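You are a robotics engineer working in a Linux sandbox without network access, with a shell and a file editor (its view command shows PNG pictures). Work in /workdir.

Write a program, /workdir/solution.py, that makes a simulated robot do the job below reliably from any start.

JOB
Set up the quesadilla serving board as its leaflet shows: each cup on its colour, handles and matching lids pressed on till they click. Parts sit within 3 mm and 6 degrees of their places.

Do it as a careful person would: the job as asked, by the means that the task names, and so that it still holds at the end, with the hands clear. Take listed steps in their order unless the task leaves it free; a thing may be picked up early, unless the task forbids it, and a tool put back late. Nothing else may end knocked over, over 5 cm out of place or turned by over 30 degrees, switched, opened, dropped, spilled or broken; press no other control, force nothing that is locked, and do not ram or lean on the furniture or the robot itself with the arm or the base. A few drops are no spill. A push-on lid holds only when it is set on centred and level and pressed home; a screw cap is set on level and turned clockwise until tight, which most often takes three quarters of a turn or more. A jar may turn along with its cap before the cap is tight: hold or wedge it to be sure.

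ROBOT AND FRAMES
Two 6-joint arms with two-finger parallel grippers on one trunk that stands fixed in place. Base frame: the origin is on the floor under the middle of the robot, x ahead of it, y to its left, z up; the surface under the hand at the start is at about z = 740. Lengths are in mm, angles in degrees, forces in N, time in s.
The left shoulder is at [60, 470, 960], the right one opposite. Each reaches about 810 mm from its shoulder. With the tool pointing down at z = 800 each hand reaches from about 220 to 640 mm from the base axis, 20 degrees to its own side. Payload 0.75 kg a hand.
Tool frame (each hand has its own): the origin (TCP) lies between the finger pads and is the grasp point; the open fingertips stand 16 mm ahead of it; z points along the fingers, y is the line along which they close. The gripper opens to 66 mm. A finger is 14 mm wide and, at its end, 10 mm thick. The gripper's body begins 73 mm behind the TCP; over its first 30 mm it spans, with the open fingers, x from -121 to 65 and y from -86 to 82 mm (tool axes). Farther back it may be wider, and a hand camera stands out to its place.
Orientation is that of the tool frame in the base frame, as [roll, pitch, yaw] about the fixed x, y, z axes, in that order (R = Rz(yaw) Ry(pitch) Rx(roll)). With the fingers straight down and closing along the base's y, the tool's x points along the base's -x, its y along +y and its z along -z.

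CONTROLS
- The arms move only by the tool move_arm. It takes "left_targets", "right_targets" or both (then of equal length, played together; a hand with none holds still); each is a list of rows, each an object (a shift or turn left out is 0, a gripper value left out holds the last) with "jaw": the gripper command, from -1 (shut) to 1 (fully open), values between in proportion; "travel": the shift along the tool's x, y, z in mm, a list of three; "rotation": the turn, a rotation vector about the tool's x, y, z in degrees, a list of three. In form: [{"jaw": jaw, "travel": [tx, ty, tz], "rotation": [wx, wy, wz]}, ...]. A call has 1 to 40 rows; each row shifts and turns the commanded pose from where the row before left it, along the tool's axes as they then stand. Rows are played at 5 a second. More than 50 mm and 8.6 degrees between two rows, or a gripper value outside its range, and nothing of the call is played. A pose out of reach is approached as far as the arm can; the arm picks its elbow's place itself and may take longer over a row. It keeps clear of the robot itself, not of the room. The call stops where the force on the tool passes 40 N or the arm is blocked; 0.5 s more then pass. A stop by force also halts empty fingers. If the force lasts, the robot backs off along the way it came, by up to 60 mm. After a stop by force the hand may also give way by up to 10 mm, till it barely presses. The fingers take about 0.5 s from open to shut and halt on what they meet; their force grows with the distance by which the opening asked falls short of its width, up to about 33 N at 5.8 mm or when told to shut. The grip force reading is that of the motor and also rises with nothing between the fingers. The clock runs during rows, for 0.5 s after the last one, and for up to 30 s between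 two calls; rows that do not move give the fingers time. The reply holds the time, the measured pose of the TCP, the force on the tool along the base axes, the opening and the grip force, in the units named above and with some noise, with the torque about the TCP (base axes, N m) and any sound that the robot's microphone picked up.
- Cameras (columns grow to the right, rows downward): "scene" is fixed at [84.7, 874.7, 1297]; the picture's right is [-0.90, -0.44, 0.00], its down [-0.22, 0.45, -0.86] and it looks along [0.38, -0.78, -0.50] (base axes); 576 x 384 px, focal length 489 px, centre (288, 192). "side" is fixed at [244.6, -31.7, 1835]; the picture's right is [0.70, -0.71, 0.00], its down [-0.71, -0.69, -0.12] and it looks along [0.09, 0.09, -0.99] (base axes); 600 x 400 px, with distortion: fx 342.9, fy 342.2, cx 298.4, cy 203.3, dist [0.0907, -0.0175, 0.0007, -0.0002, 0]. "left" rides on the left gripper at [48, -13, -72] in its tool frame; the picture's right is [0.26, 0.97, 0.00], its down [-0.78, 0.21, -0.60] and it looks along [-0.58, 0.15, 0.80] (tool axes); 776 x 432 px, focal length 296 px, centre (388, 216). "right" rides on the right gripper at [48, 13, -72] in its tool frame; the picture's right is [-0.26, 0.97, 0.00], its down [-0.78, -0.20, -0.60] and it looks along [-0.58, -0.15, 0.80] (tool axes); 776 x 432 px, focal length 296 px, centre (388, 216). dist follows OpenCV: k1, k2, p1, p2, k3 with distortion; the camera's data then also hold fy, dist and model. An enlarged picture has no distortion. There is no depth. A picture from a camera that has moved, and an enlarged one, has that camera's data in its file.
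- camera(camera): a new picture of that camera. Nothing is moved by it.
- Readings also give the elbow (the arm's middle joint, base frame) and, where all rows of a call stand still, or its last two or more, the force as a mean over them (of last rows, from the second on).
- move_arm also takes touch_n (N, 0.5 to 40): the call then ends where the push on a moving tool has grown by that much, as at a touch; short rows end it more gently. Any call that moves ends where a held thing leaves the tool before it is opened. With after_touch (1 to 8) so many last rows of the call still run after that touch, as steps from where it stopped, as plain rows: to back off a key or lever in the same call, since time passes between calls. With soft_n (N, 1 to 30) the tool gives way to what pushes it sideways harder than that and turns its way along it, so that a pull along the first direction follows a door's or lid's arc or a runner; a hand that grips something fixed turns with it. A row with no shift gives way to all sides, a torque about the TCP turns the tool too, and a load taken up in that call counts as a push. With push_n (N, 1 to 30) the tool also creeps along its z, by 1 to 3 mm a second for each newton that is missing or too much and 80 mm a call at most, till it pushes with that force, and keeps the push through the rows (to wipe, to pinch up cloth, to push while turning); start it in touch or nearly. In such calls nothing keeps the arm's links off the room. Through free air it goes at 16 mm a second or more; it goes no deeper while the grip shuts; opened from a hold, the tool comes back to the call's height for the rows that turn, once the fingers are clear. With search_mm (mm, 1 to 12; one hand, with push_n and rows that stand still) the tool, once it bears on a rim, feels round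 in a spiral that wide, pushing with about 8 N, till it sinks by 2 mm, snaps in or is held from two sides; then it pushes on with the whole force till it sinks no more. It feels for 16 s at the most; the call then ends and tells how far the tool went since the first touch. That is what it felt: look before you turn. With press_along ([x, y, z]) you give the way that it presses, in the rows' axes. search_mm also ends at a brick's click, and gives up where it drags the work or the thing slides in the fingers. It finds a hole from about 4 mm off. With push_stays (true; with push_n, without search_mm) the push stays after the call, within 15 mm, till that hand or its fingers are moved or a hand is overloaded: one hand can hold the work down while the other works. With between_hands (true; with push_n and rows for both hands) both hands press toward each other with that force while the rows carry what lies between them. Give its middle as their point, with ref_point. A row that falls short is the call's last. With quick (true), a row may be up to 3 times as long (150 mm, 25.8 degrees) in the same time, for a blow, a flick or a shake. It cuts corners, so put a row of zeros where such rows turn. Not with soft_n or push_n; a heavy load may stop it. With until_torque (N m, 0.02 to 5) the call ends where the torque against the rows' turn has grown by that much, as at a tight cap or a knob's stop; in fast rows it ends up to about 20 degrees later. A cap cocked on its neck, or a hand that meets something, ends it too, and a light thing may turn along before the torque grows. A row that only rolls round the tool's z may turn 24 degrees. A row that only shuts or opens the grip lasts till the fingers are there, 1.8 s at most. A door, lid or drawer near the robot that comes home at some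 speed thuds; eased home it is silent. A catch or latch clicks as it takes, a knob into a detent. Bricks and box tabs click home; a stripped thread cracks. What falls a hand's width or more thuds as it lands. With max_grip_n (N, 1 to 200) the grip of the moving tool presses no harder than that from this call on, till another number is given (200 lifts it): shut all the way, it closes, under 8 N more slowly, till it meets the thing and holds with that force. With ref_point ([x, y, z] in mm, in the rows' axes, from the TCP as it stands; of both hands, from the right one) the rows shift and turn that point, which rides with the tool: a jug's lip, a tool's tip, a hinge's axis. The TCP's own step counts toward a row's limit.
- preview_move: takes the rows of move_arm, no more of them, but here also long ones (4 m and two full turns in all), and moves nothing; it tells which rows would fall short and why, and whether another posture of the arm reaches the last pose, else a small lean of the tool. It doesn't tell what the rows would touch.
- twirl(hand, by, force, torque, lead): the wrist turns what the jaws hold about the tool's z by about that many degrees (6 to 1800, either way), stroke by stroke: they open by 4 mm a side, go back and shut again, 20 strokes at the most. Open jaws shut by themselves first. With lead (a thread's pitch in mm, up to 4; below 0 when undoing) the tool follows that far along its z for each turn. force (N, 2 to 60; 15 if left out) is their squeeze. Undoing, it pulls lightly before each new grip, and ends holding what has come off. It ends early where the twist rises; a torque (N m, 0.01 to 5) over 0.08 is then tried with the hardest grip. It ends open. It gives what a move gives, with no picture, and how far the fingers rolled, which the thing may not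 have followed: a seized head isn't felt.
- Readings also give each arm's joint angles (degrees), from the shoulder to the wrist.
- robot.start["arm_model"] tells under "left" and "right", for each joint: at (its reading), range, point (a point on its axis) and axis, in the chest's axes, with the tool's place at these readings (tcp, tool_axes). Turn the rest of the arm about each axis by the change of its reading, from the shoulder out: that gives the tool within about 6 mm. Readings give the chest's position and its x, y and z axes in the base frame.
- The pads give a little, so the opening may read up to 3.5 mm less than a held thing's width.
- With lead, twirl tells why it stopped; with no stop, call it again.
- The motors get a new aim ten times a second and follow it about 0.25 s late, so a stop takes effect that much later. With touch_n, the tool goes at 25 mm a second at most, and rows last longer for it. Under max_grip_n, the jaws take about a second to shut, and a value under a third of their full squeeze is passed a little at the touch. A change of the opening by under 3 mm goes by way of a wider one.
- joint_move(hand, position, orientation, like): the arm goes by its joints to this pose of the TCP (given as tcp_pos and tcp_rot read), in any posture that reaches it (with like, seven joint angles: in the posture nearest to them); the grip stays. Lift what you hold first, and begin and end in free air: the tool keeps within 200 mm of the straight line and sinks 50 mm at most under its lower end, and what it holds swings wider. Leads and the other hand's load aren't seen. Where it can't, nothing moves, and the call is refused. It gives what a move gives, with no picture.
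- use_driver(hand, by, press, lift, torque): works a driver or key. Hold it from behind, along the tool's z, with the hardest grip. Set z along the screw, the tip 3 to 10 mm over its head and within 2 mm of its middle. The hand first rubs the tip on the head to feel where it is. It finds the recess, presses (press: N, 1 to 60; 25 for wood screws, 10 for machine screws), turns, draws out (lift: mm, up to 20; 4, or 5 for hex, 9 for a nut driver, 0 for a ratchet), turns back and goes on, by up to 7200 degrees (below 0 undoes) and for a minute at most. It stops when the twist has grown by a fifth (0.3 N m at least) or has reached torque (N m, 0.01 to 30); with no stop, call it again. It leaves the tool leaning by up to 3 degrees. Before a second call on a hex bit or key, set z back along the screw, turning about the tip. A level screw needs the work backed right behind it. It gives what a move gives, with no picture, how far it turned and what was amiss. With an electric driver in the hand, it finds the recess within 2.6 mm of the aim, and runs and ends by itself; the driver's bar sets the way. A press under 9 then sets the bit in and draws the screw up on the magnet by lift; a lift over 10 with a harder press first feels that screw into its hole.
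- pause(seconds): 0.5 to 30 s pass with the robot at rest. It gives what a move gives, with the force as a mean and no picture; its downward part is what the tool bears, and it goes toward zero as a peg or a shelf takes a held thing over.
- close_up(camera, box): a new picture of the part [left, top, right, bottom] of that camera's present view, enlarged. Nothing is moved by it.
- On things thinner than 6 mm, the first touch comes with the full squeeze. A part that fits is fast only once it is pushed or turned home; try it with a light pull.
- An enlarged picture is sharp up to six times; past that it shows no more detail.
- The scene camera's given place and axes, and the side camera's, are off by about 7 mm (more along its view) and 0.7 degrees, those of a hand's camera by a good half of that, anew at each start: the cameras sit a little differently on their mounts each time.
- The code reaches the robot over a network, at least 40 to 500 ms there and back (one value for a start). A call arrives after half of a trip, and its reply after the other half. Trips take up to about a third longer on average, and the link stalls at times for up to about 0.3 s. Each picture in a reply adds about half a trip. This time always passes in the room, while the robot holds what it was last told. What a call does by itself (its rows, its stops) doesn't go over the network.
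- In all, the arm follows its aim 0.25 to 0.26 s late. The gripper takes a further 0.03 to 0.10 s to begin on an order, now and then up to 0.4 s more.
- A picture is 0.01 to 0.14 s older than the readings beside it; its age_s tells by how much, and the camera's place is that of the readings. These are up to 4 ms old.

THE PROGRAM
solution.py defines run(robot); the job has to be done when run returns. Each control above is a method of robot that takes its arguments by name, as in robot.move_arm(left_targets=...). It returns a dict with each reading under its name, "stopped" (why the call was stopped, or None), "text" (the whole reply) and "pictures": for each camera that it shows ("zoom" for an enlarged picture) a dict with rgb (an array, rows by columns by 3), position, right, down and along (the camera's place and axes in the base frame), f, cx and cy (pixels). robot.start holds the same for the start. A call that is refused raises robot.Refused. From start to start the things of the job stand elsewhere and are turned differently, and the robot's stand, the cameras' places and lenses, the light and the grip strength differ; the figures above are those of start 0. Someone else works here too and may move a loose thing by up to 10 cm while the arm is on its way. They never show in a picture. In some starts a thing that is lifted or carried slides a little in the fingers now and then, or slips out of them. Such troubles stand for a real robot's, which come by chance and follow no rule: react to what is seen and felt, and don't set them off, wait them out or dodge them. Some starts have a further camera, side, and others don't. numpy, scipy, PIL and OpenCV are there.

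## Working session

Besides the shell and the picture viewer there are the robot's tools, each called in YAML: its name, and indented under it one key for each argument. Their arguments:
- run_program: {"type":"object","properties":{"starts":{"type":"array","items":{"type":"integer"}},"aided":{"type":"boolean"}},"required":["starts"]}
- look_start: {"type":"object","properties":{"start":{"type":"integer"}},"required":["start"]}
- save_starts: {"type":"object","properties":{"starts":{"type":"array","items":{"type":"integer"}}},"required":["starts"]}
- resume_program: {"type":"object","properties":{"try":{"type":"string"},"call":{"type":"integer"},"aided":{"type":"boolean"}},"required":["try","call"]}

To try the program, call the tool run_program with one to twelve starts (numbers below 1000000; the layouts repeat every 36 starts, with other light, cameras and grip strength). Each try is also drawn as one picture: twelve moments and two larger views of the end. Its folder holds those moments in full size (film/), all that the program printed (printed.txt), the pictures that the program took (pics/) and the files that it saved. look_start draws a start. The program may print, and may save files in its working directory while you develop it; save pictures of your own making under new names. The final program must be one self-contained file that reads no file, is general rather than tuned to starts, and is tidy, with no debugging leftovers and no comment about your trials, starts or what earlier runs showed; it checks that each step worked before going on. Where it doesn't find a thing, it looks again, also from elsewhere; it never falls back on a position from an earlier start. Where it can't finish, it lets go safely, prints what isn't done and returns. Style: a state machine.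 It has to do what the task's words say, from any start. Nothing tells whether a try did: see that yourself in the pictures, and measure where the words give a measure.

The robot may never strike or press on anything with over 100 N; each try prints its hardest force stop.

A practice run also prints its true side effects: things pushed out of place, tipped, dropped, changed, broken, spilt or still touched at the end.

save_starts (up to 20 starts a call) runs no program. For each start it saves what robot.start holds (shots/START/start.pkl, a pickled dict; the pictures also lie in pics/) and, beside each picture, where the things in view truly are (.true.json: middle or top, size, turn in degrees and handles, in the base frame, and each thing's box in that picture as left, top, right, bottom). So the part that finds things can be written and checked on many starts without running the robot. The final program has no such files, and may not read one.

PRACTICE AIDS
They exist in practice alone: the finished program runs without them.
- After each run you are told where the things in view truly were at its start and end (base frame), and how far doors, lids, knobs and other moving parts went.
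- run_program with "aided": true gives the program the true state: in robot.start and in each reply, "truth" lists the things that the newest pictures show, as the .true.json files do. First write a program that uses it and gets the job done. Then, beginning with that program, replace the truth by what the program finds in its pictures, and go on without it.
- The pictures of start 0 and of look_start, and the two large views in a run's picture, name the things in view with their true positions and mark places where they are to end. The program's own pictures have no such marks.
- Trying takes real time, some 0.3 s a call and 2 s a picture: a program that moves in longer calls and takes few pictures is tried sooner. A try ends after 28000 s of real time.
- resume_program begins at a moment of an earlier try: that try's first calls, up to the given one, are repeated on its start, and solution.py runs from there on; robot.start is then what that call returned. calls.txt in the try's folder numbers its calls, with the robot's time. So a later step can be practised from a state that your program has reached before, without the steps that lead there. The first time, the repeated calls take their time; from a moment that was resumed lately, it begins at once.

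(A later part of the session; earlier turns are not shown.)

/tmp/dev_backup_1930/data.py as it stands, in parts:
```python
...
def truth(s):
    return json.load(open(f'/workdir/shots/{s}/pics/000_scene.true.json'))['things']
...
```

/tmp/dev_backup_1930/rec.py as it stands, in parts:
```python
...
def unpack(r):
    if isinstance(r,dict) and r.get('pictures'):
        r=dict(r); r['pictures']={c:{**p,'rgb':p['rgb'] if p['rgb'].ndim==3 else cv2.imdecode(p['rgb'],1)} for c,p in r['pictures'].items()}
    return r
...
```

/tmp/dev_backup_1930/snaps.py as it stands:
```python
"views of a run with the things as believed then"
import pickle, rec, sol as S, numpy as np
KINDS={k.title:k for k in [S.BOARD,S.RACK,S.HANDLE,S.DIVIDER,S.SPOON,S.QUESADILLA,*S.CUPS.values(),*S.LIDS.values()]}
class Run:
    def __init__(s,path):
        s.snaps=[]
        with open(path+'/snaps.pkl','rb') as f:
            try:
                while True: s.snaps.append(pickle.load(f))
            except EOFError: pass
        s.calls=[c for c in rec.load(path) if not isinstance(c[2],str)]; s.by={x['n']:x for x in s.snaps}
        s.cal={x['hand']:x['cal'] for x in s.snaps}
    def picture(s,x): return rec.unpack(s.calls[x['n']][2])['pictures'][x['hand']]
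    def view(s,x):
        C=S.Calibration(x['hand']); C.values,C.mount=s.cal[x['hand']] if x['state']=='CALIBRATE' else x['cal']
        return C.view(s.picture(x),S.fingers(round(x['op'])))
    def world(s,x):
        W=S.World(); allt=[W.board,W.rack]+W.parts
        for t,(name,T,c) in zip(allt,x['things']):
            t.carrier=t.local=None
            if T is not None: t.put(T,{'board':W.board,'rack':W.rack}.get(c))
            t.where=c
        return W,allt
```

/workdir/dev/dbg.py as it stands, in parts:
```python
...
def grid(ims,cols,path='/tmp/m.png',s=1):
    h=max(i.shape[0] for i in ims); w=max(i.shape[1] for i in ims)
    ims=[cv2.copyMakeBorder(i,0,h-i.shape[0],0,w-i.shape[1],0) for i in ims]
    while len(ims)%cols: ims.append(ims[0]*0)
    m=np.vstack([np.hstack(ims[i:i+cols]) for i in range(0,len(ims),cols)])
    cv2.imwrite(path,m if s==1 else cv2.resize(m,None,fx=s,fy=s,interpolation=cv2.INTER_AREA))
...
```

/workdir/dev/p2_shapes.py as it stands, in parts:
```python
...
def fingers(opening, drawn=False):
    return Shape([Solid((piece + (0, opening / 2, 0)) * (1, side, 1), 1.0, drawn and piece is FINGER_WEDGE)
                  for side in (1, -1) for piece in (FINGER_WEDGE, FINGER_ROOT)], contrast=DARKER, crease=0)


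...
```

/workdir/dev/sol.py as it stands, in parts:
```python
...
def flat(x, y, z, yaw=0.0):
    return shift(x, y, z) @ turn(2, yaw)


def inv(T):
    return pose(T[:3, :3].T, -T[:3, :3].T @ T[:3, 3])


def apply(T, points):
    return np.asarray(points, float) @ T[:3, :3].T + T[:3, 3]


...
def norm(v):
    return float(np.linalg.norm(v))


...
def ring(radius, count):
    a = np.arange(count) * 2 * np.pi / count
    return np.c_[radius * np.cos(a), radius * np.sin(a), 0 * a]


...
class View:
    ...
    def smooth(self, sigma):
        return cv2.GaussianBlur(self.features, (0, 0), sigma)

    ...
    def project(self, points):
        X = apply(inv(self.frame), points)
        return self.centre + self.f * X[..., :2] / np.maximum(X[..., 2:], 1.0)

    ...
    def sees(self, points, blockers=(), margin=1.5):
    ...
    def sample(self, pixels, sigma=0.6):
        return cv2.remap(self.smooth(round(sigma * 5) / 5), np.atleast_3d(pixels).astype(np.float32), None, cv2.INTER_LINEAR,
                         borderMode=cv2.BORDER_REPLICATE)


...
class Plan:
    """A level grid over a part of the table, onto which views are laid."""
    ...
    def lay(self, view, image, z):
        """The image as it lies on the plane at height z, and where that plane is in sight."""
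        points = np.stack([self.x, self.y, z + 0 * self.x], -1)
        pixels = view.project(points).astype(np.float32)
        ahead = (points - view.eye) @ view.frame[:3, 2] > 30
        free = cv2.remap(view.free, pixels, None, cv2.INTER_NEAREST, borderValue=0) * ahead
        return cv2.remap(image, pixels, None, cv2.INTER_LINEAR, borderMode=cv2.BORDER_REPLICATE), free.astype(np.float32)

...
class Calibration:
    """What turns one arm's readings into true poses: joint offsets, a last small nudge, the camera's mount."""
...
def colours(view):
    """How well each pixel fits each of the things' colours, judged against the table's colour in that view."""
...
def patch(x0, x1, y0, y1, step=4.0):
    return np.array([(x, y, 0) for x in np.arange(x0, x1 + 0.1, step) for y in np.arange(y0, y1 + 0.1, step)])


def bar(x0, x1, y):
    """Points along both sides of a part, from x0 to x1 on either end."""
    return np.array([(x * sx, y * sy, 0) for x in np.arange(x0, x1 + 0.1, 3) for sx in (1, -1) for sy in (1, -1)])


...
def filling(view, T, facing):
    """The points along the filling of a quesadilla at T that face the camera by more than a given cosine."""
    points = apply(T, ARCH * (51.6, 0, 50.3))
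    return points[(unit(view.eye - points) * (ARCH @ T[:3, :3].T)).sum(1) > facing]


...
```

```bash
cd /workdir/dev; free -m; cat /sys/fs/cgroup/memory.max /sys/fs/cgroup/memory.peak 2>/dev/null; cat /sys/fs/cgroup/memory.events 2>/dev/null; df -h /workdir | tail -1; du -sh /workdir/runs; cat rec.py dbg.py; cat > t21.py <<'E'
import snaps,sys,numpy as np,sol as S,cv2,dbg
R=snaps.Run('/workdir/runs/'+sys.argv[1]); p=np.array(eval(sys.argv[2]),float); col=sys.argv[3]; ims=[]
for x in R.snaps:
    if x['n']>int(sys.argv[5]) or x['n']<int(sys.argv[4]): continue
    v=R.view(x)
    if v.sees(p[None]).all():
        u=v.project(p[None])[0].astype(int); rgb=R.picture(x)['rgb'][...,::-1]; c=(S.colours(v)[col].astype('f4')*255).astype('u1')
        h=int(sys.argv[6]) if len(sys.argv)>6 else 70
        cut=lambda im:cv2.resize(cv2.getRectSubPix(np.ascontiguousarray(im),(2*h,2*h),tuple(map(float,u))),(200,200))
        im=np.vstack([cut(rgb),cv2.cvtColor(cut(c),cv2.COLOR_GRAY2BGR)]); cv2.putText(im,'%d %s'%(x['n'],x['hand'][0]),(3,15),0,.5,(255,0,255),2); ims.append(im)
dbg.grid(ims[:16],8)
E
python t21.py 024_start83 '(324,-222,765)' green 0 380
```

```text
               total        used        free      shared  buff/cache   available
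Mem:            3987         310        3749          13         101        3676
Swap:              0           0           0
/dev/vda        252G   11G   71G  14% /
9.1G	/workdir/runs
"dev only: record every call and reply; replay them offline"
import pickle, numpy as np, cv2, os, time
class Recorder:
    def __init__(s,robot):
        s._r=robot; s.start=robot.start; s.Refused=robot.Refused; s.n=0; s.f=open('rec.pkl','wb'); pickle.dump(('start',{},robot.start),s.f); s.t=0; s.truth=None
    def __getattr__(s,name):
        fn=getattr(s._r,name)
        def call(**k):
            t=time.time()
            try: r=fn(**k)
            except s.Refused as e:
                pickle.dump((name,k,str(e)),s.f); s.f.flush(); raise
            s.n+=1; s.t+=time.time()-t
            q=dict(r)
            if r.get('pictures') and r.get('truth'): s.truth=r['truth']
            if r.get('pictures'): q['pictures']={c:{**p,'rgb':cv2.imencode('.png',p['rgb'],[cv2.IMWRITE_PNG_COMPRESSION,1])[1]} for c,p in r['pictures'].items()}
            pickle.dump((name,k,q),s.f); s.f.flush(); return r
        return call
def load(path):
    out=[]
    with open(os.path.join(path,'rec.pkl'),'rb') as f:
        while True:
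            try: out.append(pickle.load(f))
            except EOFError: return out
def unpack(r):
    if isinstance(r,dict) and r.get('pictures'):
        r=dict(r); r['pictures']={c:{**p,'rgb':p['rgb'] if p['rgb'].ndim==3 else cv2.imdecode(p['rgb'],1)} for c,p in r['pictures'].items()}
    return r
class End(BaseException): pass
class Replay:
    class Refused(Exception): pass
    def __init__(s,path,stop=10**9):
        s.log=load(path); s.start=s.log[0][2]; s.n=0; s.i=0; s.stop=stop
    def __getattr__(s,name):
        def call(**k):
            s.i+=1
            if s.i>=len(s.log) or s.n>=s.stop: raise End('end of record')
            nm,kk,r=s.log[s.i]
            if nm!=name or set(kk)!=set(k): raise End(f'diverged at {s.n+1}: {name} {list(k)} vs {nm} {list(kk)}')
            if isinstance(r,str): raise s.Refused(r)
            s.n+=1; return unpack(r)
        return call
import numpy as np, cv2
def draw(S,view,items,k=1,gamma=.8):
    im=(np.clip(rgb_of(view)[...,::-1]*.8,0,1)**gamma*255).astype('u1'); im=cv2.resize(im,None,fx=k,fy=k).copy()
    cols=[(0,255,255),(255,0,255),(0,255,0),(255,255,0),(0,0,255)]
    for i,it in enumerate(items):
        e=S.Edges(view,it[0],it[1],it[2] if len(it)>2 else ())
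        for x in e.uv: cv2.circle(im,tuple(((x+.5)*k*16-8).astype(int)),14,cols[i%5],-1,cv2.LINE_AA,4)
    return im
def grid(ims,cols,path='/tmp/m.png',s=1):
    h=max(i.shape[0] for i in ims); w=max(i.shape[1] for i in ims)
    ims=[cv2.copyMakeBorder(i,0,h-i.shape[0],0,w-i.shape[1],0) for i in ims]
    while len(ims)%cols: ims.append(ims[0]*0)
    m=np.vstack([np.hstack(ims[i:i+cols]) for i in range(0,len(ims),cols)])
    cv2.imwrite(path,m if s==1 else cv2.resize(m,None,fx=s,fy=s,interpolation=cv2.INTER_AREA))
def agree(S,view,shape,T,blockers=(),k=1):
    from fitdim import measure
    im=draw(S,view,[],k); e=S.Edges(view,shape,T,blockers); f,w=measure(e,3,1.0); a=w/np.maximum(e.weight,1e-6)/(1+(f/1.35)**2)**2
    for x,q,ww in zip(e.uv,a,e.weight):
        if ww>.15: cv2.circle(im,tuple(((x+.5)*k*16-8).astype(int)),int(12+14*ww),(0,255,0) if q>.6 else (0,255,255) if q>.25 else (255,0,255),-1,cv2.LINE_AA,4)
    return im

def rgb_of(view):
    F=view.features; a,b=np.exp(F[...,1]/.7),np.exp(-F[...,2]/.7); L=(F[...,0]/2)**2-.01
    g=(L+.06)/(.3*a+.59+.11*b); return np.dstack([a*g,g,b*g])-.06
```

View /tmp/m.png

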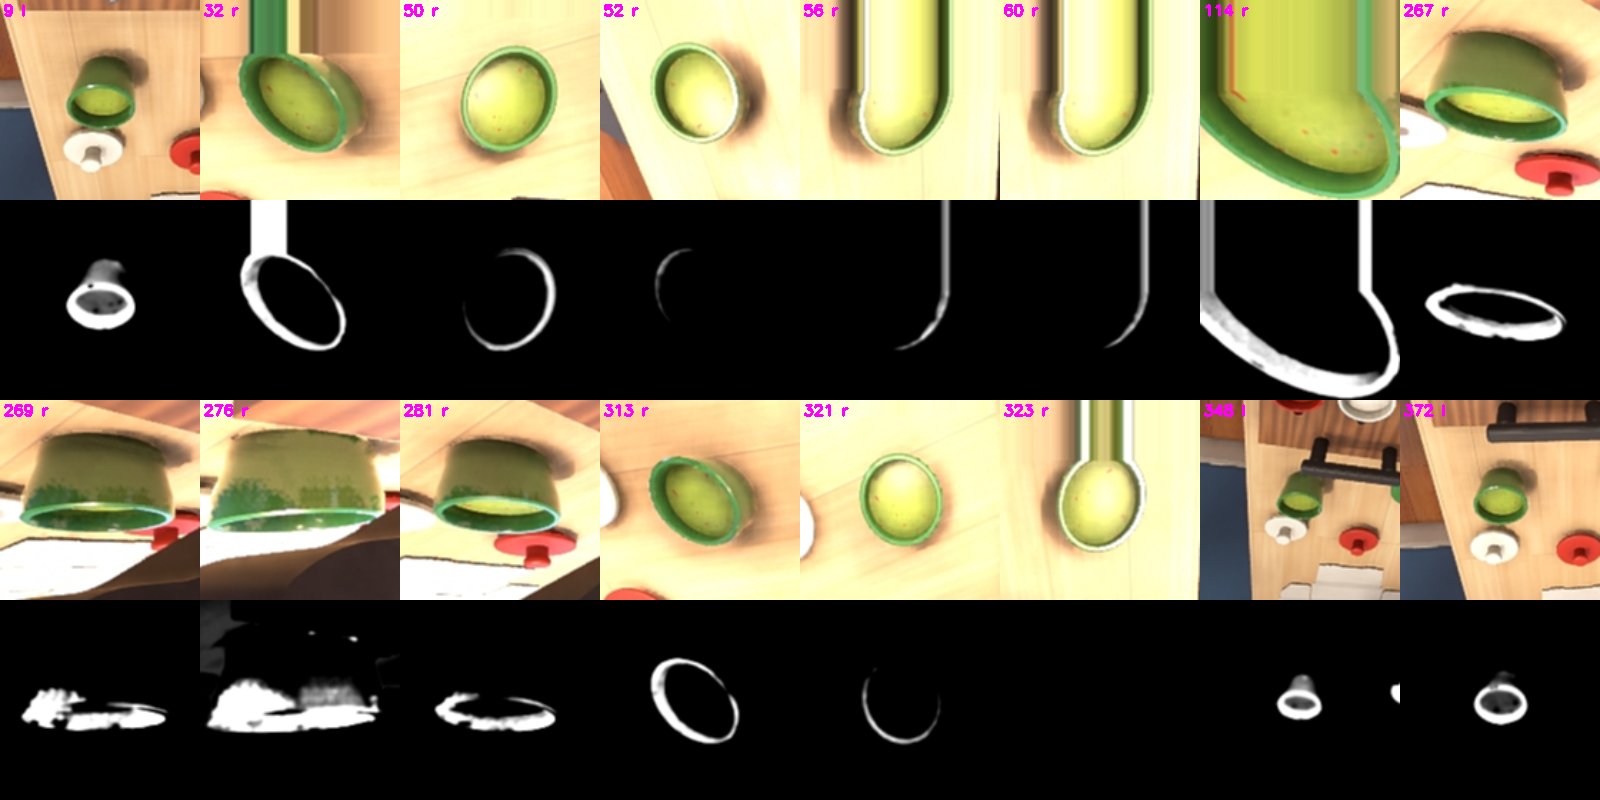

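```bash
cd /workdir/dev; python t21.py 024_start91 '(447,137,758)' grey 0 116 140; cat tworld.py; ls /workdir/runs/*/snaps.pkl | wc -l
```

```text
import sys,time; sys.path.insert(0,'/workdir/dev')
from sol import *; import data, sol as S
np.set_printoptions(suppress=True,precision=1,linewidth=200)
def world(s):
    T=data.truth(s); b=[t for t in T if 'board' in t['name']][0]; W=World()
    W.board.put(flat(*b['centre'][:2],764,b['yaw']))
    d=np.array([t['centre'][:2]+[t['yaw']] for t in T if t['name']=='divider']).mean(0)
    W.rack.put(flat(d[0],d[1],740,d[2]))
    def put(kind,T): next(p for p in W.parts if p.kind is kind and p.local is None).put(T)
    for t in T:
        if t['name']=='toasted quesadilla': put(QUESADILLA,flat(*t['centre'][:2],t['foot_top_z'][0],t['yaw']+90))
        for n,c in (('salsa','red'),('sour','white'),('guac','green')):
            if t['name'].startswith(n): put(CUPS[c],flat(*t['centre'][:2],740))
    return W
class R: start={'text':''}|{h+k:v for h in HANDS for k,v in (('_opening',66),('_tcp_rot',[180,0,180]),('_tcp_pos',np.array([400,0,1000.])))}
if __name__=='__main__':
  for s in map(int,sys.argv[1:]):
    J=Job(R); J.world=W=world(s); [setattr(x,"carrier",W.board) for x in J.seats]; t=time.time(); out=[]
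    W.missing=lambda:[]
    while True:
        due=[x for x in J.seats if not x.part and x.tries<TRIES]
        if not due: break
        if not any(p.kind is due[0].kind and p.local is not None and p not in [x.part for x in J.seats] for p in W.parts):
            p=next(p for p in W.parts if p.kind is due[0].kind and p.local is None); p.put(W.board.T@due[0].local,W.board); due[0].part=p; continue
        try: J.choose()
        except Trouble as e: out.append(J.goal.kind.name[0]+'--'); J.goal.tries=99; continue
        c=J.carry; k=J.part.kind; A=J.part.T@c.grip.pose
        J.arm=J.arms[c.hand]; J.arm.load=J.part; J.part.carrier=J.arm; J.part.local=inv(c.held); g=J.delivery(J.seat); J.arm.load=None
        B=J.seat.T@g.pose
        a,b=(drawn_in(c.hand,shift(z=100)@P,-4) for P in (A,B)); way=swing(c.hand,a,b,30)
        tilt=max(lean_of(P@inv(c.held)) for P in way)
        out.append('%s%s%d/%.0f%s%s%s'%(k.name[0].upper(),c.hand[0],180-lean_of(c.held),c.cost,'t%.0f'%((c.grip.opening-k.width-k.spare)/.6) if c.grip.opening>k.width+k.spare else '','>' if J.seat is not J.goal else '','~%d'%tilt if tilt>1 else ''))
        J.part.put(J.seat.T,J.seat.carrier)
        if J.seat is J.goal: J.seat.part=J.part
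    print(s,W.board.T[:2,3],' '.join(out),'%.0fs'%(time.time()-t),flush=True)
54
```

View /tmp/m.png

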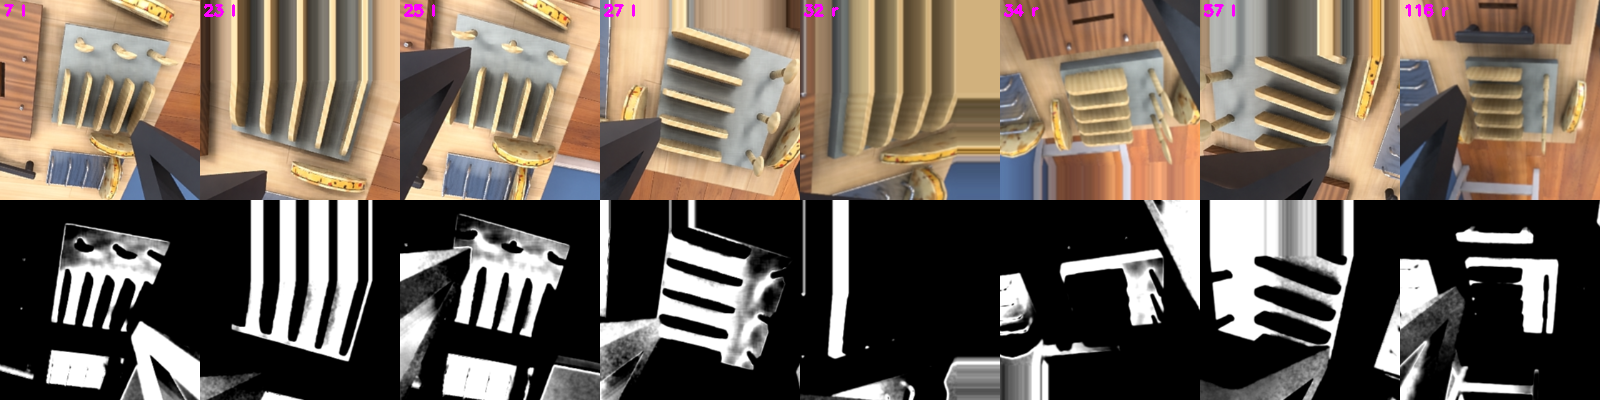

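```bash
cd /workdir/dev; cat data.py; cat > ds.py <<'E'
"survey data set: calibration pictures with the true places"
import snaps,sys,glob,pickle,os,re,numpy as np,sol as S,cv2,data
os.makedirs('/tmp/ds',exist_ok=True)
for p in sorted(glob.glob('/workdir/runs/*/snaps.pkl')):
    d=os.path.dirname(p); name=os.path.basename(d)
    if os.path.exists('/tmp/ds/'+name): continue
    try: R=snaps.Run(d)
    except Exception as e: print(name,'x',e); continue
    xs=[x for x in R.snaps if x['state']=='CALIBRATE']; later=[x for x in R.snaps if x['state']!='CALIBRATE']
    if not later or 'cal' not in xs[0]: print(name,'short'); continue
    start=int(name.split('start')[1]); T=data.truth(start%36); things=[]
    dv=np.array([t['centre'][:2]+[t['yaw']] for t in T if t['name']=='divider']).mean(0); things.append(('rack',S.flat(dv[0],dv[1],740,dv[2])))
    for t in T:
        if t['name']=='toasted quesadilla': things.append(('quesadilla',S.flat(*t['centre'][:2],t['foot_top_z'][0],t['yaw']+90)))
        for n,c in (('salsa','red'),('sour','white'),('guac','green')):
            if t['name'].startswith(n): things.append((c+' cup',S.flat(*t['centre'][:2],740)))
    b=[t for t in T if 'board' in t['name']][0]; B=later[0]['things'][0][1]; fix=B@S.inv(S.flat(*b['centre'][:2],764,b['yaw']))
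    things=[(n,fix@P) for n,P in things]+[(n,P) for n,P,c in later[0]['things'] if P is not None and ('lid' in n or n=='handle')]
    cal={h:next(x['cal'] for x in reversed(xs) if x['hand']==h) for h in S.HANDS}; cal.update({later[0]['hand']:later[0]['cal']})
    pics=[(x['hand'],R.calls[x['n']][2]['pictures'][x['hand']]) for x in xs]
    pickle.dump(dict(things=things,board=B,cal=R.cal,pics=pics),open('/tmp/ds/'+name,'wb')); print(name,len(pics),len(things),end='; ')
E
time python ds.py
```

```text
import pickle, sol as S, numpy as np, json
def truth(s):
    return json.load(open(f'/workdir/shots/{s}/pics/000_scene.true.json'))['things']
def views(s):
    F=S.fingers(66)
    if s in (4,6,14):
        B,out=pickle.load(open(f'/tmp/views{s}.pkl','rb')); return B,[S.View(p,fr,[(F,tool)]) for h,p,fr,tool in out[::2]]
    B,cal,pics,L=pickle.load(open(f'/workdir/runs/009_start{s}/out.pkl','rb')); C={}
    for h in S.HANDS: C[h]=S.Calibration(h); C[h].values,C[h].mount=cal[h]
    return B,[C[h].view(p,F) for h,p in pics]
def runviews(path):
    import rec
    cal,fits=pickle.load(open(path+'/cal.pkl','rb')); C={}; V={}; n=0; op={h:66 for h in S.HANDS}
    for h in S.HANDS: C[h]=S.Calibration(h); C[h].values,C[h].mount=cal[h]
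    for name,k,r in rec.load(path)[1:]:
        if isinstance(r,str): continue
        n+=1
        if name=='camera' and k['camera'] in S.HANDS:
            h=k['camera']; V[n]=C[h].view(rec.unpack(r)['pictures'][h],S.fingers(round(op[h]))); V[n].hand=h
        elif 'left_opening' in r: op={h:r[h+'_opening'] for h in S.HANDS}
    return V,fits
013_start9 x [Errno 2] No such file or directory: '/workdir/runs/013_start9/rec.pkl'
015_start2 x [Errno 2] No such file or directory: '/workdir/runs/015_start2/rec.pkl'
016_start15 x [Errno 2] No such file or directory: '/workdir/runs/016_start15/rec.pkl'
017_start5 x [Errno 2] No such file or directory: '/workdir/runs/017_start5/rec.pkl'
018_start1 x [Errno 2] No such file or directory: '/workdir/runs/018_start1/rec.pkl'
018_start9 x [Errno 2] No such file or directory: '/workdir/runs/018_start9/rec.pkl'
019_start15 22 13; 019_start3 22 13; 020_start0 22 13; 020_start10 short
020_start11 22 13; 020_start12 short
020_start15 22 13; 020_start16 22 13; 020_start17 22 13; 020_start18 short
020_start19 short
020_start3 short
020_start7 22 13; 020_start8 22 13; 021_start10 22 13; 021_start11 22 13; 021_start12 22 13; 021_start18 22 13; 021_start19 22 13; 021_start8 22 13; 022_start36 22 13; 022_start37 22 13; 022_start38 22 13; 022_start39 22 13; 022_start40 22 13; 022_start41 22 13; 022_start42 22 13; 022_start43 22 13; 023_start44 22 13; 023_start45 22 13; 023_start46 22 13; 023_start48 22 13; 023_start49 22 13; 023_start50 22 13; 023_start51 22 13; 023_start52 22 13; 024_start80 22 13; 024_start81 22 13; 024_start82 22 13; 024_start83 22 13; 024_start84 22 13; 024_start85 22 13; 024_start86 22 13; 024_start87 22 13; 024_start88 22 13; 024_start89 22 13; 024_start90 22 13; 024_start91 22 13; 
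real	0m8.854s
user	0m6.143s
sys	0m2.317s
```

```bash
cd /workdir/dev; cat > cs.py <<'E'
import glob,pickle,numpy as np,sol as S,cv2,rec,snaps
def load(p):
    D=pickle.load(open(p,'rb')); C={}
    for h in S.HANDS: C[h]=S.Calibration(h); C[h].values,C[h].mount=D['cal'][h]
    V=[]
    for h,pic in D['pics']:
        pic=rec.unpack({'pictures':{h:pic}})['pictures'][h]; v=C[h].view(pic,S.fingers(66)); v.hand=h; v.rgb=pic['rgb']; V.append(v)
    return D,V
if __name__=='__main__':
  rows=[]
  for r,p in enumerate(sorted(glob.glob('/tmp/ds/*'))):
    D,V=load(p); bl=[(snaps.KINDS[n].shape,T) for n,T in D['things']]; tb={h:[] for h in S.HANDS}
    for v in V:
        F=v.smooth(0.8); plan=S.Plan(280,720,-520,480,6.0); laid,free=plan.lay(v,F,740); top=plan.lay(v,v.rgb.max(2).astype('f4'),740)[0][free>0]; s=laid[free>0]
        if len(s)<100: continue
        k=(s[:,2]>0.09)&(np.abs(s[:,1]-0.13)<0.14)&(s[:,0]>0.8*np.percentile(s[:,0],85))
        if k.sum()<60: continue
        table=np.median(s[k],0); clip=(top[k]>250).mean(); tb[v.hand].append(np.r_[table,clip])
        for i,(n,T) in enumerate(D['things']):
            if 'cup' in n: pts={n+' fill':S.ring(10,8)+(0,0,24),n+' rim':S.ring(24,12)+(0,0,33.6)}
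            elif 'lid' in n: pts={n:S.ring(17,12)+(0,0,8.9)}
            elif n=='rack': pts={n:S.patch(-60,60,-65,-50,10)+(0,0,18.1)}
            elif n=='handle': pts={n:S.bar(0,30,1)+(0,0,38.2)}
            else: pts={n:S.apply(S.inv(T),S.filling(v,T,.6))}
            for name,P in pts.items():
                P=S.apply(T,P); P=P[v.sees(P,bl[:i]+bl[i+1:])] if len(P) else P
                ray=v.eye-T[:3,3]
                if len(P)>3 and ray[2]/S.norm(ray)>.72: rows.append((name,r,v.hand,table,clip,np.median(v.sample(v.project(P)[None],0.8)[0],0)))
    print(p[-11:],*['%s %s'%(h[0],np.percentile(tb[h],[10,50,90],axis=0)[:,1:].T.round(2).tolist()) for h in S.HANDS])
  pickle.dump(rows,open('/tmp/rows.pkl','wb'))
E
time python cs.py | tr -d ',' | cut -c1-150
```

```text
019_start15 l [[0.14 0.16 0.17] [0.18 0.21 0.22] [0.0 0.0 0.01]] r [[0.14 0.16 0.17] [0.18 0.2 0.22] [0.0 0.0 0.0]]
/019_start3 l [[0.13 0.14 0.15] [0.21 0.21 0.23] [0.0 0.01 0.17]] r [[0.16 0.16 0.17] [0.22 0.23 0.24] [0.0 0.0 0.07]]
/020_start0 l [[0.15 0.15 0.16] [0.19 0.2 0.21] [0.0 0.11 0.36]] r [[0.12 0.13 0.13] [0.18 0.21 0.22] [0.01 0.1 0.48]]
020_start11 l [[0.16 0.17 0.17] [0.22 0.23 0.24] [0.0 0.01 0.12]] r [[0.15 0.15 0.15] [0.23 0.24 0.25] [0.0 0.0 0.0]]
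020_start15 l [[0.14 0.16 0.17] [0.18 0.21 0.22] [0.0 0.0 0.01]] r [[0.14 0.16 0.17] [0.18 0.2 0.22] [0.0 0.0 0.01]]
020_start16 l [[0.13 0.13 0.14] [0.2 0.22 0.23] [0.0 0.01 0.07]] r [[0.12 0.12 0.13] [0.18 0.18 0.2] [0.0 0.0 0.0]]
020_start17 l [[0.13 0.13 0.14] [0.18 0.19 0.2] [0.0 0.0 0.01]] r [[0.12 0.13 0.13] [0.18 0.19 0.19] [0.0 0.0 0.0]]
/020_start7 l [[0.12 0.13 0.13] [0.18 0.18 0.2] [0.0 0.0 0.0]] r [[0.14 0.14 0.15] [0.16 0.17 0.19] [0.07 0.3 0.55]]
/020_start8 l [[0.08 0.11 0.12] [0.15 0.18 0.2] [0.0 0.02 0.03]] r [[0.09 0.11 0.12] [0.13 0.14 0.17] [0.0 0.0 0.08]]
021_start10 l [[0.13 0.15 0.16] [0.13 0.18 0.19] [0.0 0.0 0.03]] r [[0.13 0.13 0.13] [0.15 0.17 0.18] [0.0 0.0 0.0]]
021_start11 l [[0.16 0.17 0.17] [0.23 0.23 0.24] [0.0 0.0 0.08]] r [[0.15 0.15 0.15] [0.23 0.24 0.24] [0.0 0.0 0.0]]
021_start12 l [[0.13 0.15 0.15] [0.12 0.16 0.17] [0.0 0.0 0.0]] r [[0.1 0.11 0.13] [0.11 0.12 0.16] [0.0 0.0 0.0]]
021_start18 l [[0.14 0.15 0.15] [0.17 0.18 0.19] [0.0 0.0 0.04]] r [[0.13 0.13 0.13] [0.17 0.18 0.18] [0.0 0.0 0.0]]
021_start19 l [[0.09 0.13 0.14] [0.19 0.21 0.22] [0.01 0.49 0.68]] r [[0.12 0.13 0.14] [0.2 0.21 0.22] [0.0 0.0 0.17]]
/021_start8 l [[0.09 0.11 0.12] [0.15 0.18 0.2] [0.0 0.01 0.03]] r [[0.09 0.11 0.12] [0.13 0.14 0.17] [0.0 0.0 0.09]]
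022_start36 l [[0.12 0.12 0.13] [0.16 0.17 0.18] [0.0 0.0 0.08]] r [[0.16 0.17 0.17] [0.19 0.21 0.21] [0.01 0.17 0.44]]
022_start37 l [[0.13 0.13 0.14] [0.13 0.16 0.18] [0.0 0.0 0.0]] r [[0.14 0.15 0.15] [0.16 0.17 0.19] [0.0 0.0 0.0]]
022_start38 l [[0.1 0.11 0.12] [0.19 0.22 0.23] [0.0 0.01 0.33]] r [[0.14 0.14 0.15] [0.2 0.21 0.23] [0.0 0.0 0.03]]
022_start39 l [[0.13 0.14 0.15] [0.15 0.16 0.17] [0.01 0.17 0.47]] r [[0.14 0.14 0.15] [0.18 0.19 0.19] [0.0 0.01 0.22]]
022_start40 l [[0.13 0.14 0.14] [0.16 0.17 0.18] [0.0 0.0 0.0]] r [[0.13 0.14 0.14] [0.14 0.16 0.17] [0.0 0.0 0.0]]
022_start41 l [[0.13 0.14 0.15] [0.15 0.16 0.18] [0.0 0.0 0.0]] r [[0.16 0.17 0.17] [0.17 0.19 0.2] [0.0 0.02 0.25]]
022_start42 l [[0.11 0.12 0.13] [0.15 0.16 0.17] [0.0 0.0 0.18]] r [[0.11 0.11 0.12] [0.14 0.15 0.15] [0.0 0.0 0.07]]
022_start43 l [[0.1 0.11 0.11] [0.14 0.16 0.17] [0.0 0.0 0.02]] r [[0.14 0.15 0.15] [0.16 0.17 0.19] [0.0 0.0 0.19]]
023_start44 l [[0.15 0.16 0.17] [0.2 0.21 0.21] [0.0 0.0 0.0]] r [[0.13 0.13 0.14] [0.18 0.19 0.2] [0.0 0.0 0.0]]
023_start45 l [[0.14 0.16 0.16] [0.16 0.21 0.22] [0.0 0.0 0.0]] r [[0.12 0.14 0.15] [0.15 0.17 0.22] [0.0 0.0 0.0]]
023_start46 l [[0.11 0.14 0.15] [0.13 0.16 0.17] [0.0 0.0 0.0]] r [[0.14 0.15 0.15] [0.16 0.17 0.19] [0.01 0.06 0.33]]
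023_start48 l [[0.1 0.12 0.13] [0.14 0.19 0.21] [0.03 0.24 0.39]] r [[0.09 0.11 0.12] [0.16 0.17 0.19] [0.05 0.33 0.63]]
023_start49 l [[0.12 0.13 0.14] [0.14 0.15 0.16] [0.0 0.18 0.28]] r [[0.1 0.11 0.11] [0.12 0.13 0.13] [0.0 0.0 0.0]]
023_start50 l [[0.08 0.09 0.09] [0.12 0.13 0.13] [0.0 0.01 0.27]] r [[0.14 0.15 0.15] [0.15 0.17 0.17] [0.0 0.0 0.0]]
023_start51 l [[0.14 0.15 0.15] [0.14 0.17 0.18] [0.0 0.0 0.0]] r [[0.15 0.16 0.16] [0.15 0.17 0.18] [0.0 0.0 0.0]]
023_start52 l [[0.1 0.12 0.13] [0.15 0.2 0.22] [0.0 0.0 0.0]] r [[0.1 0.11 0.13] [0.15 0.18 0.21] [0.0 0.0 0.0]]
024_start80 l [[0.13 0.13 0.14] [0.17 0.18 0.18] [0.0 0.0 0.07]] r [[0.12 0.13 0.13] [0.16 0.16 0.17] [0.0 0.0 0.0]]
024_start81 l [[0.14 0.15 0.16] [0.22 0.22 0.24] [0.0 0.0 0.15]] r [[0.08 0.14 0.14] [0.2 0.22 0.23] [0.29 0.55 0.81]]
024_start82 l [[0.1 0.1 0.11] [0.13 0.15 0.16] [0.0 0.0 0.0]] r [[0.09 0.1 0.1] [0.14 0.15 0.16] [0.0 0.0 0.0]]
024_start83 l [[0.14 0.15 0.15] [0.2 0.22 0.22] [0.0 0.01 0.35]] r [[0.0 0.01 0.05] [0.17 0.19 0.21] [0.72 0.87 0.94]]
024_start84 l [[0.09 0.09 0.1] [0.13 0.15 0.16] [0.0 0.0 0.0]] r [[0.04 0.05 0.05] [0.12 0.13 0.14] [0.0 0.0 0.0]]
024_start85 l [[0.11 0.14 0.15] [0.15 0.22 0.23] [0.0 0.0 0.02]] r [[0.12 0.14 0.16] [0.15 0.17 0.23] [0.0 0.0 0.0]]
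024_start86 l [[0.12 0.12 0.13] [0.17 0.19 0.19] [0.0 0.0 0.0]] r [[0.13 0.13 0.13] [0.16 0.18 0.19] [0.0 0.0 0.0]]
024_start87 l [[0.12 0.12 0.13] [0.14 0.15 0.16] [0.0 0.0 0.02]] r [[0.05 0.08 0.12] [0.12 0.14 0.18] [0.13 0.58 0.73]]
024_start88 l [[0.13 0.14 0.15] [0.15 0.21 0.22] [0.0 0.0 0.0]] r [[0.11 0.12 0.14] [0.14 0.16 0.19] [0.0 0.0 0.0]]
024_start89 l [[0.14 0.14 0.15] [0.15 0.17 0.18] [0.0 0.0 0.0]] r [[0.11 0.11 0.11] [0.15 0.17 0.17] [0.0 0.0 0.01]]
024_start90 l [[0.11 0.12 0.13] [0.15 0.16 0.17] [0.0 0.0 0.0]] r [[0.13 0.14 0.14] [0.15 0.17 0.18] [0.0 0.0 0.0]]
024_start91 l [[0.11 0.12 0.13] [0.13 0.16 0.17] [0.11 0.15 0.45]] r [[0.08 0.11 0.11] [0.14 0.15 0.16] [0.0 0.08 0.6]]
real	0m46.437s
user	0m41.754s
sys	0m0.384s
```

```bash
cd /workdir/dev; ls; wc -l p[0-9]_*.py; cat build.py; cat ed.py
```

```text
__pycache__
a1.py
b1.py
b2.py
base.py
build.py
c1.py
c2.py
cmdlog.py
cs.py
data.py
dbg.py
devlog.py
ds.py
e.py
e1.py
e2.py
e3.py
ed.py
fitdim.py
j2.py
j3.py
j4.py
j5.py
joints.py
l1.py
lg.sh
mo.py
mock.py
old
p1_geom.py
p2_shapes.py
p3_seeing.py
p4_arm.py
p5_plan.py
p6_world.py
p7_job.py
q1.py
q2.py
q3.py
q4.py
q5.py
rec.py
replay.py
s1.py
s2.py
shapes_fit.py
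snaps.py
sol.py
t10.py
t11.py
t12.py
t13.py
t14.py
t15.py
t16.py
t17.py
t18.py
t19.py
t20.py
t21.py
t4.py
t5.py
t6.py
t7.py
t8.py
t9.py
tworld.py
v0.py
x1.py
x2.py
x3.py
  456 p1_geom.py
  158 p2_shapes.py
  239 p3_seeing.py
  235 p4_arm.py
  129 p5_plan.py
  110 p6_world.py
  593 p7_job.py
 1920 total
import glob,sys
src=''.join(open(f).read() for f in sorted(glob.glob('/workdir/dev/p[0-9]_*.py')))
open('/workdir/dev/sol.py','w').write(src)
if len(sys.argv)>1:
    foot='' if sys.argv[1]=='final' else '\n\nimport sys; sys.path.insert(0,"/workdir/dev")\n'+open('/workdir/dev/'+sys.argv[1]).read()
    open('/workdir/solution.py','w').write(src+foot)
print(len(src.splitlines()),'lines')
def sub(path,*pairs):
    s=open(path).read()
    for a,b in pairs:
        assert s.count(a)==1,(path,a,s.count(a))
        s=s.replace(a,b)
    open(path,'w').write(s)
```

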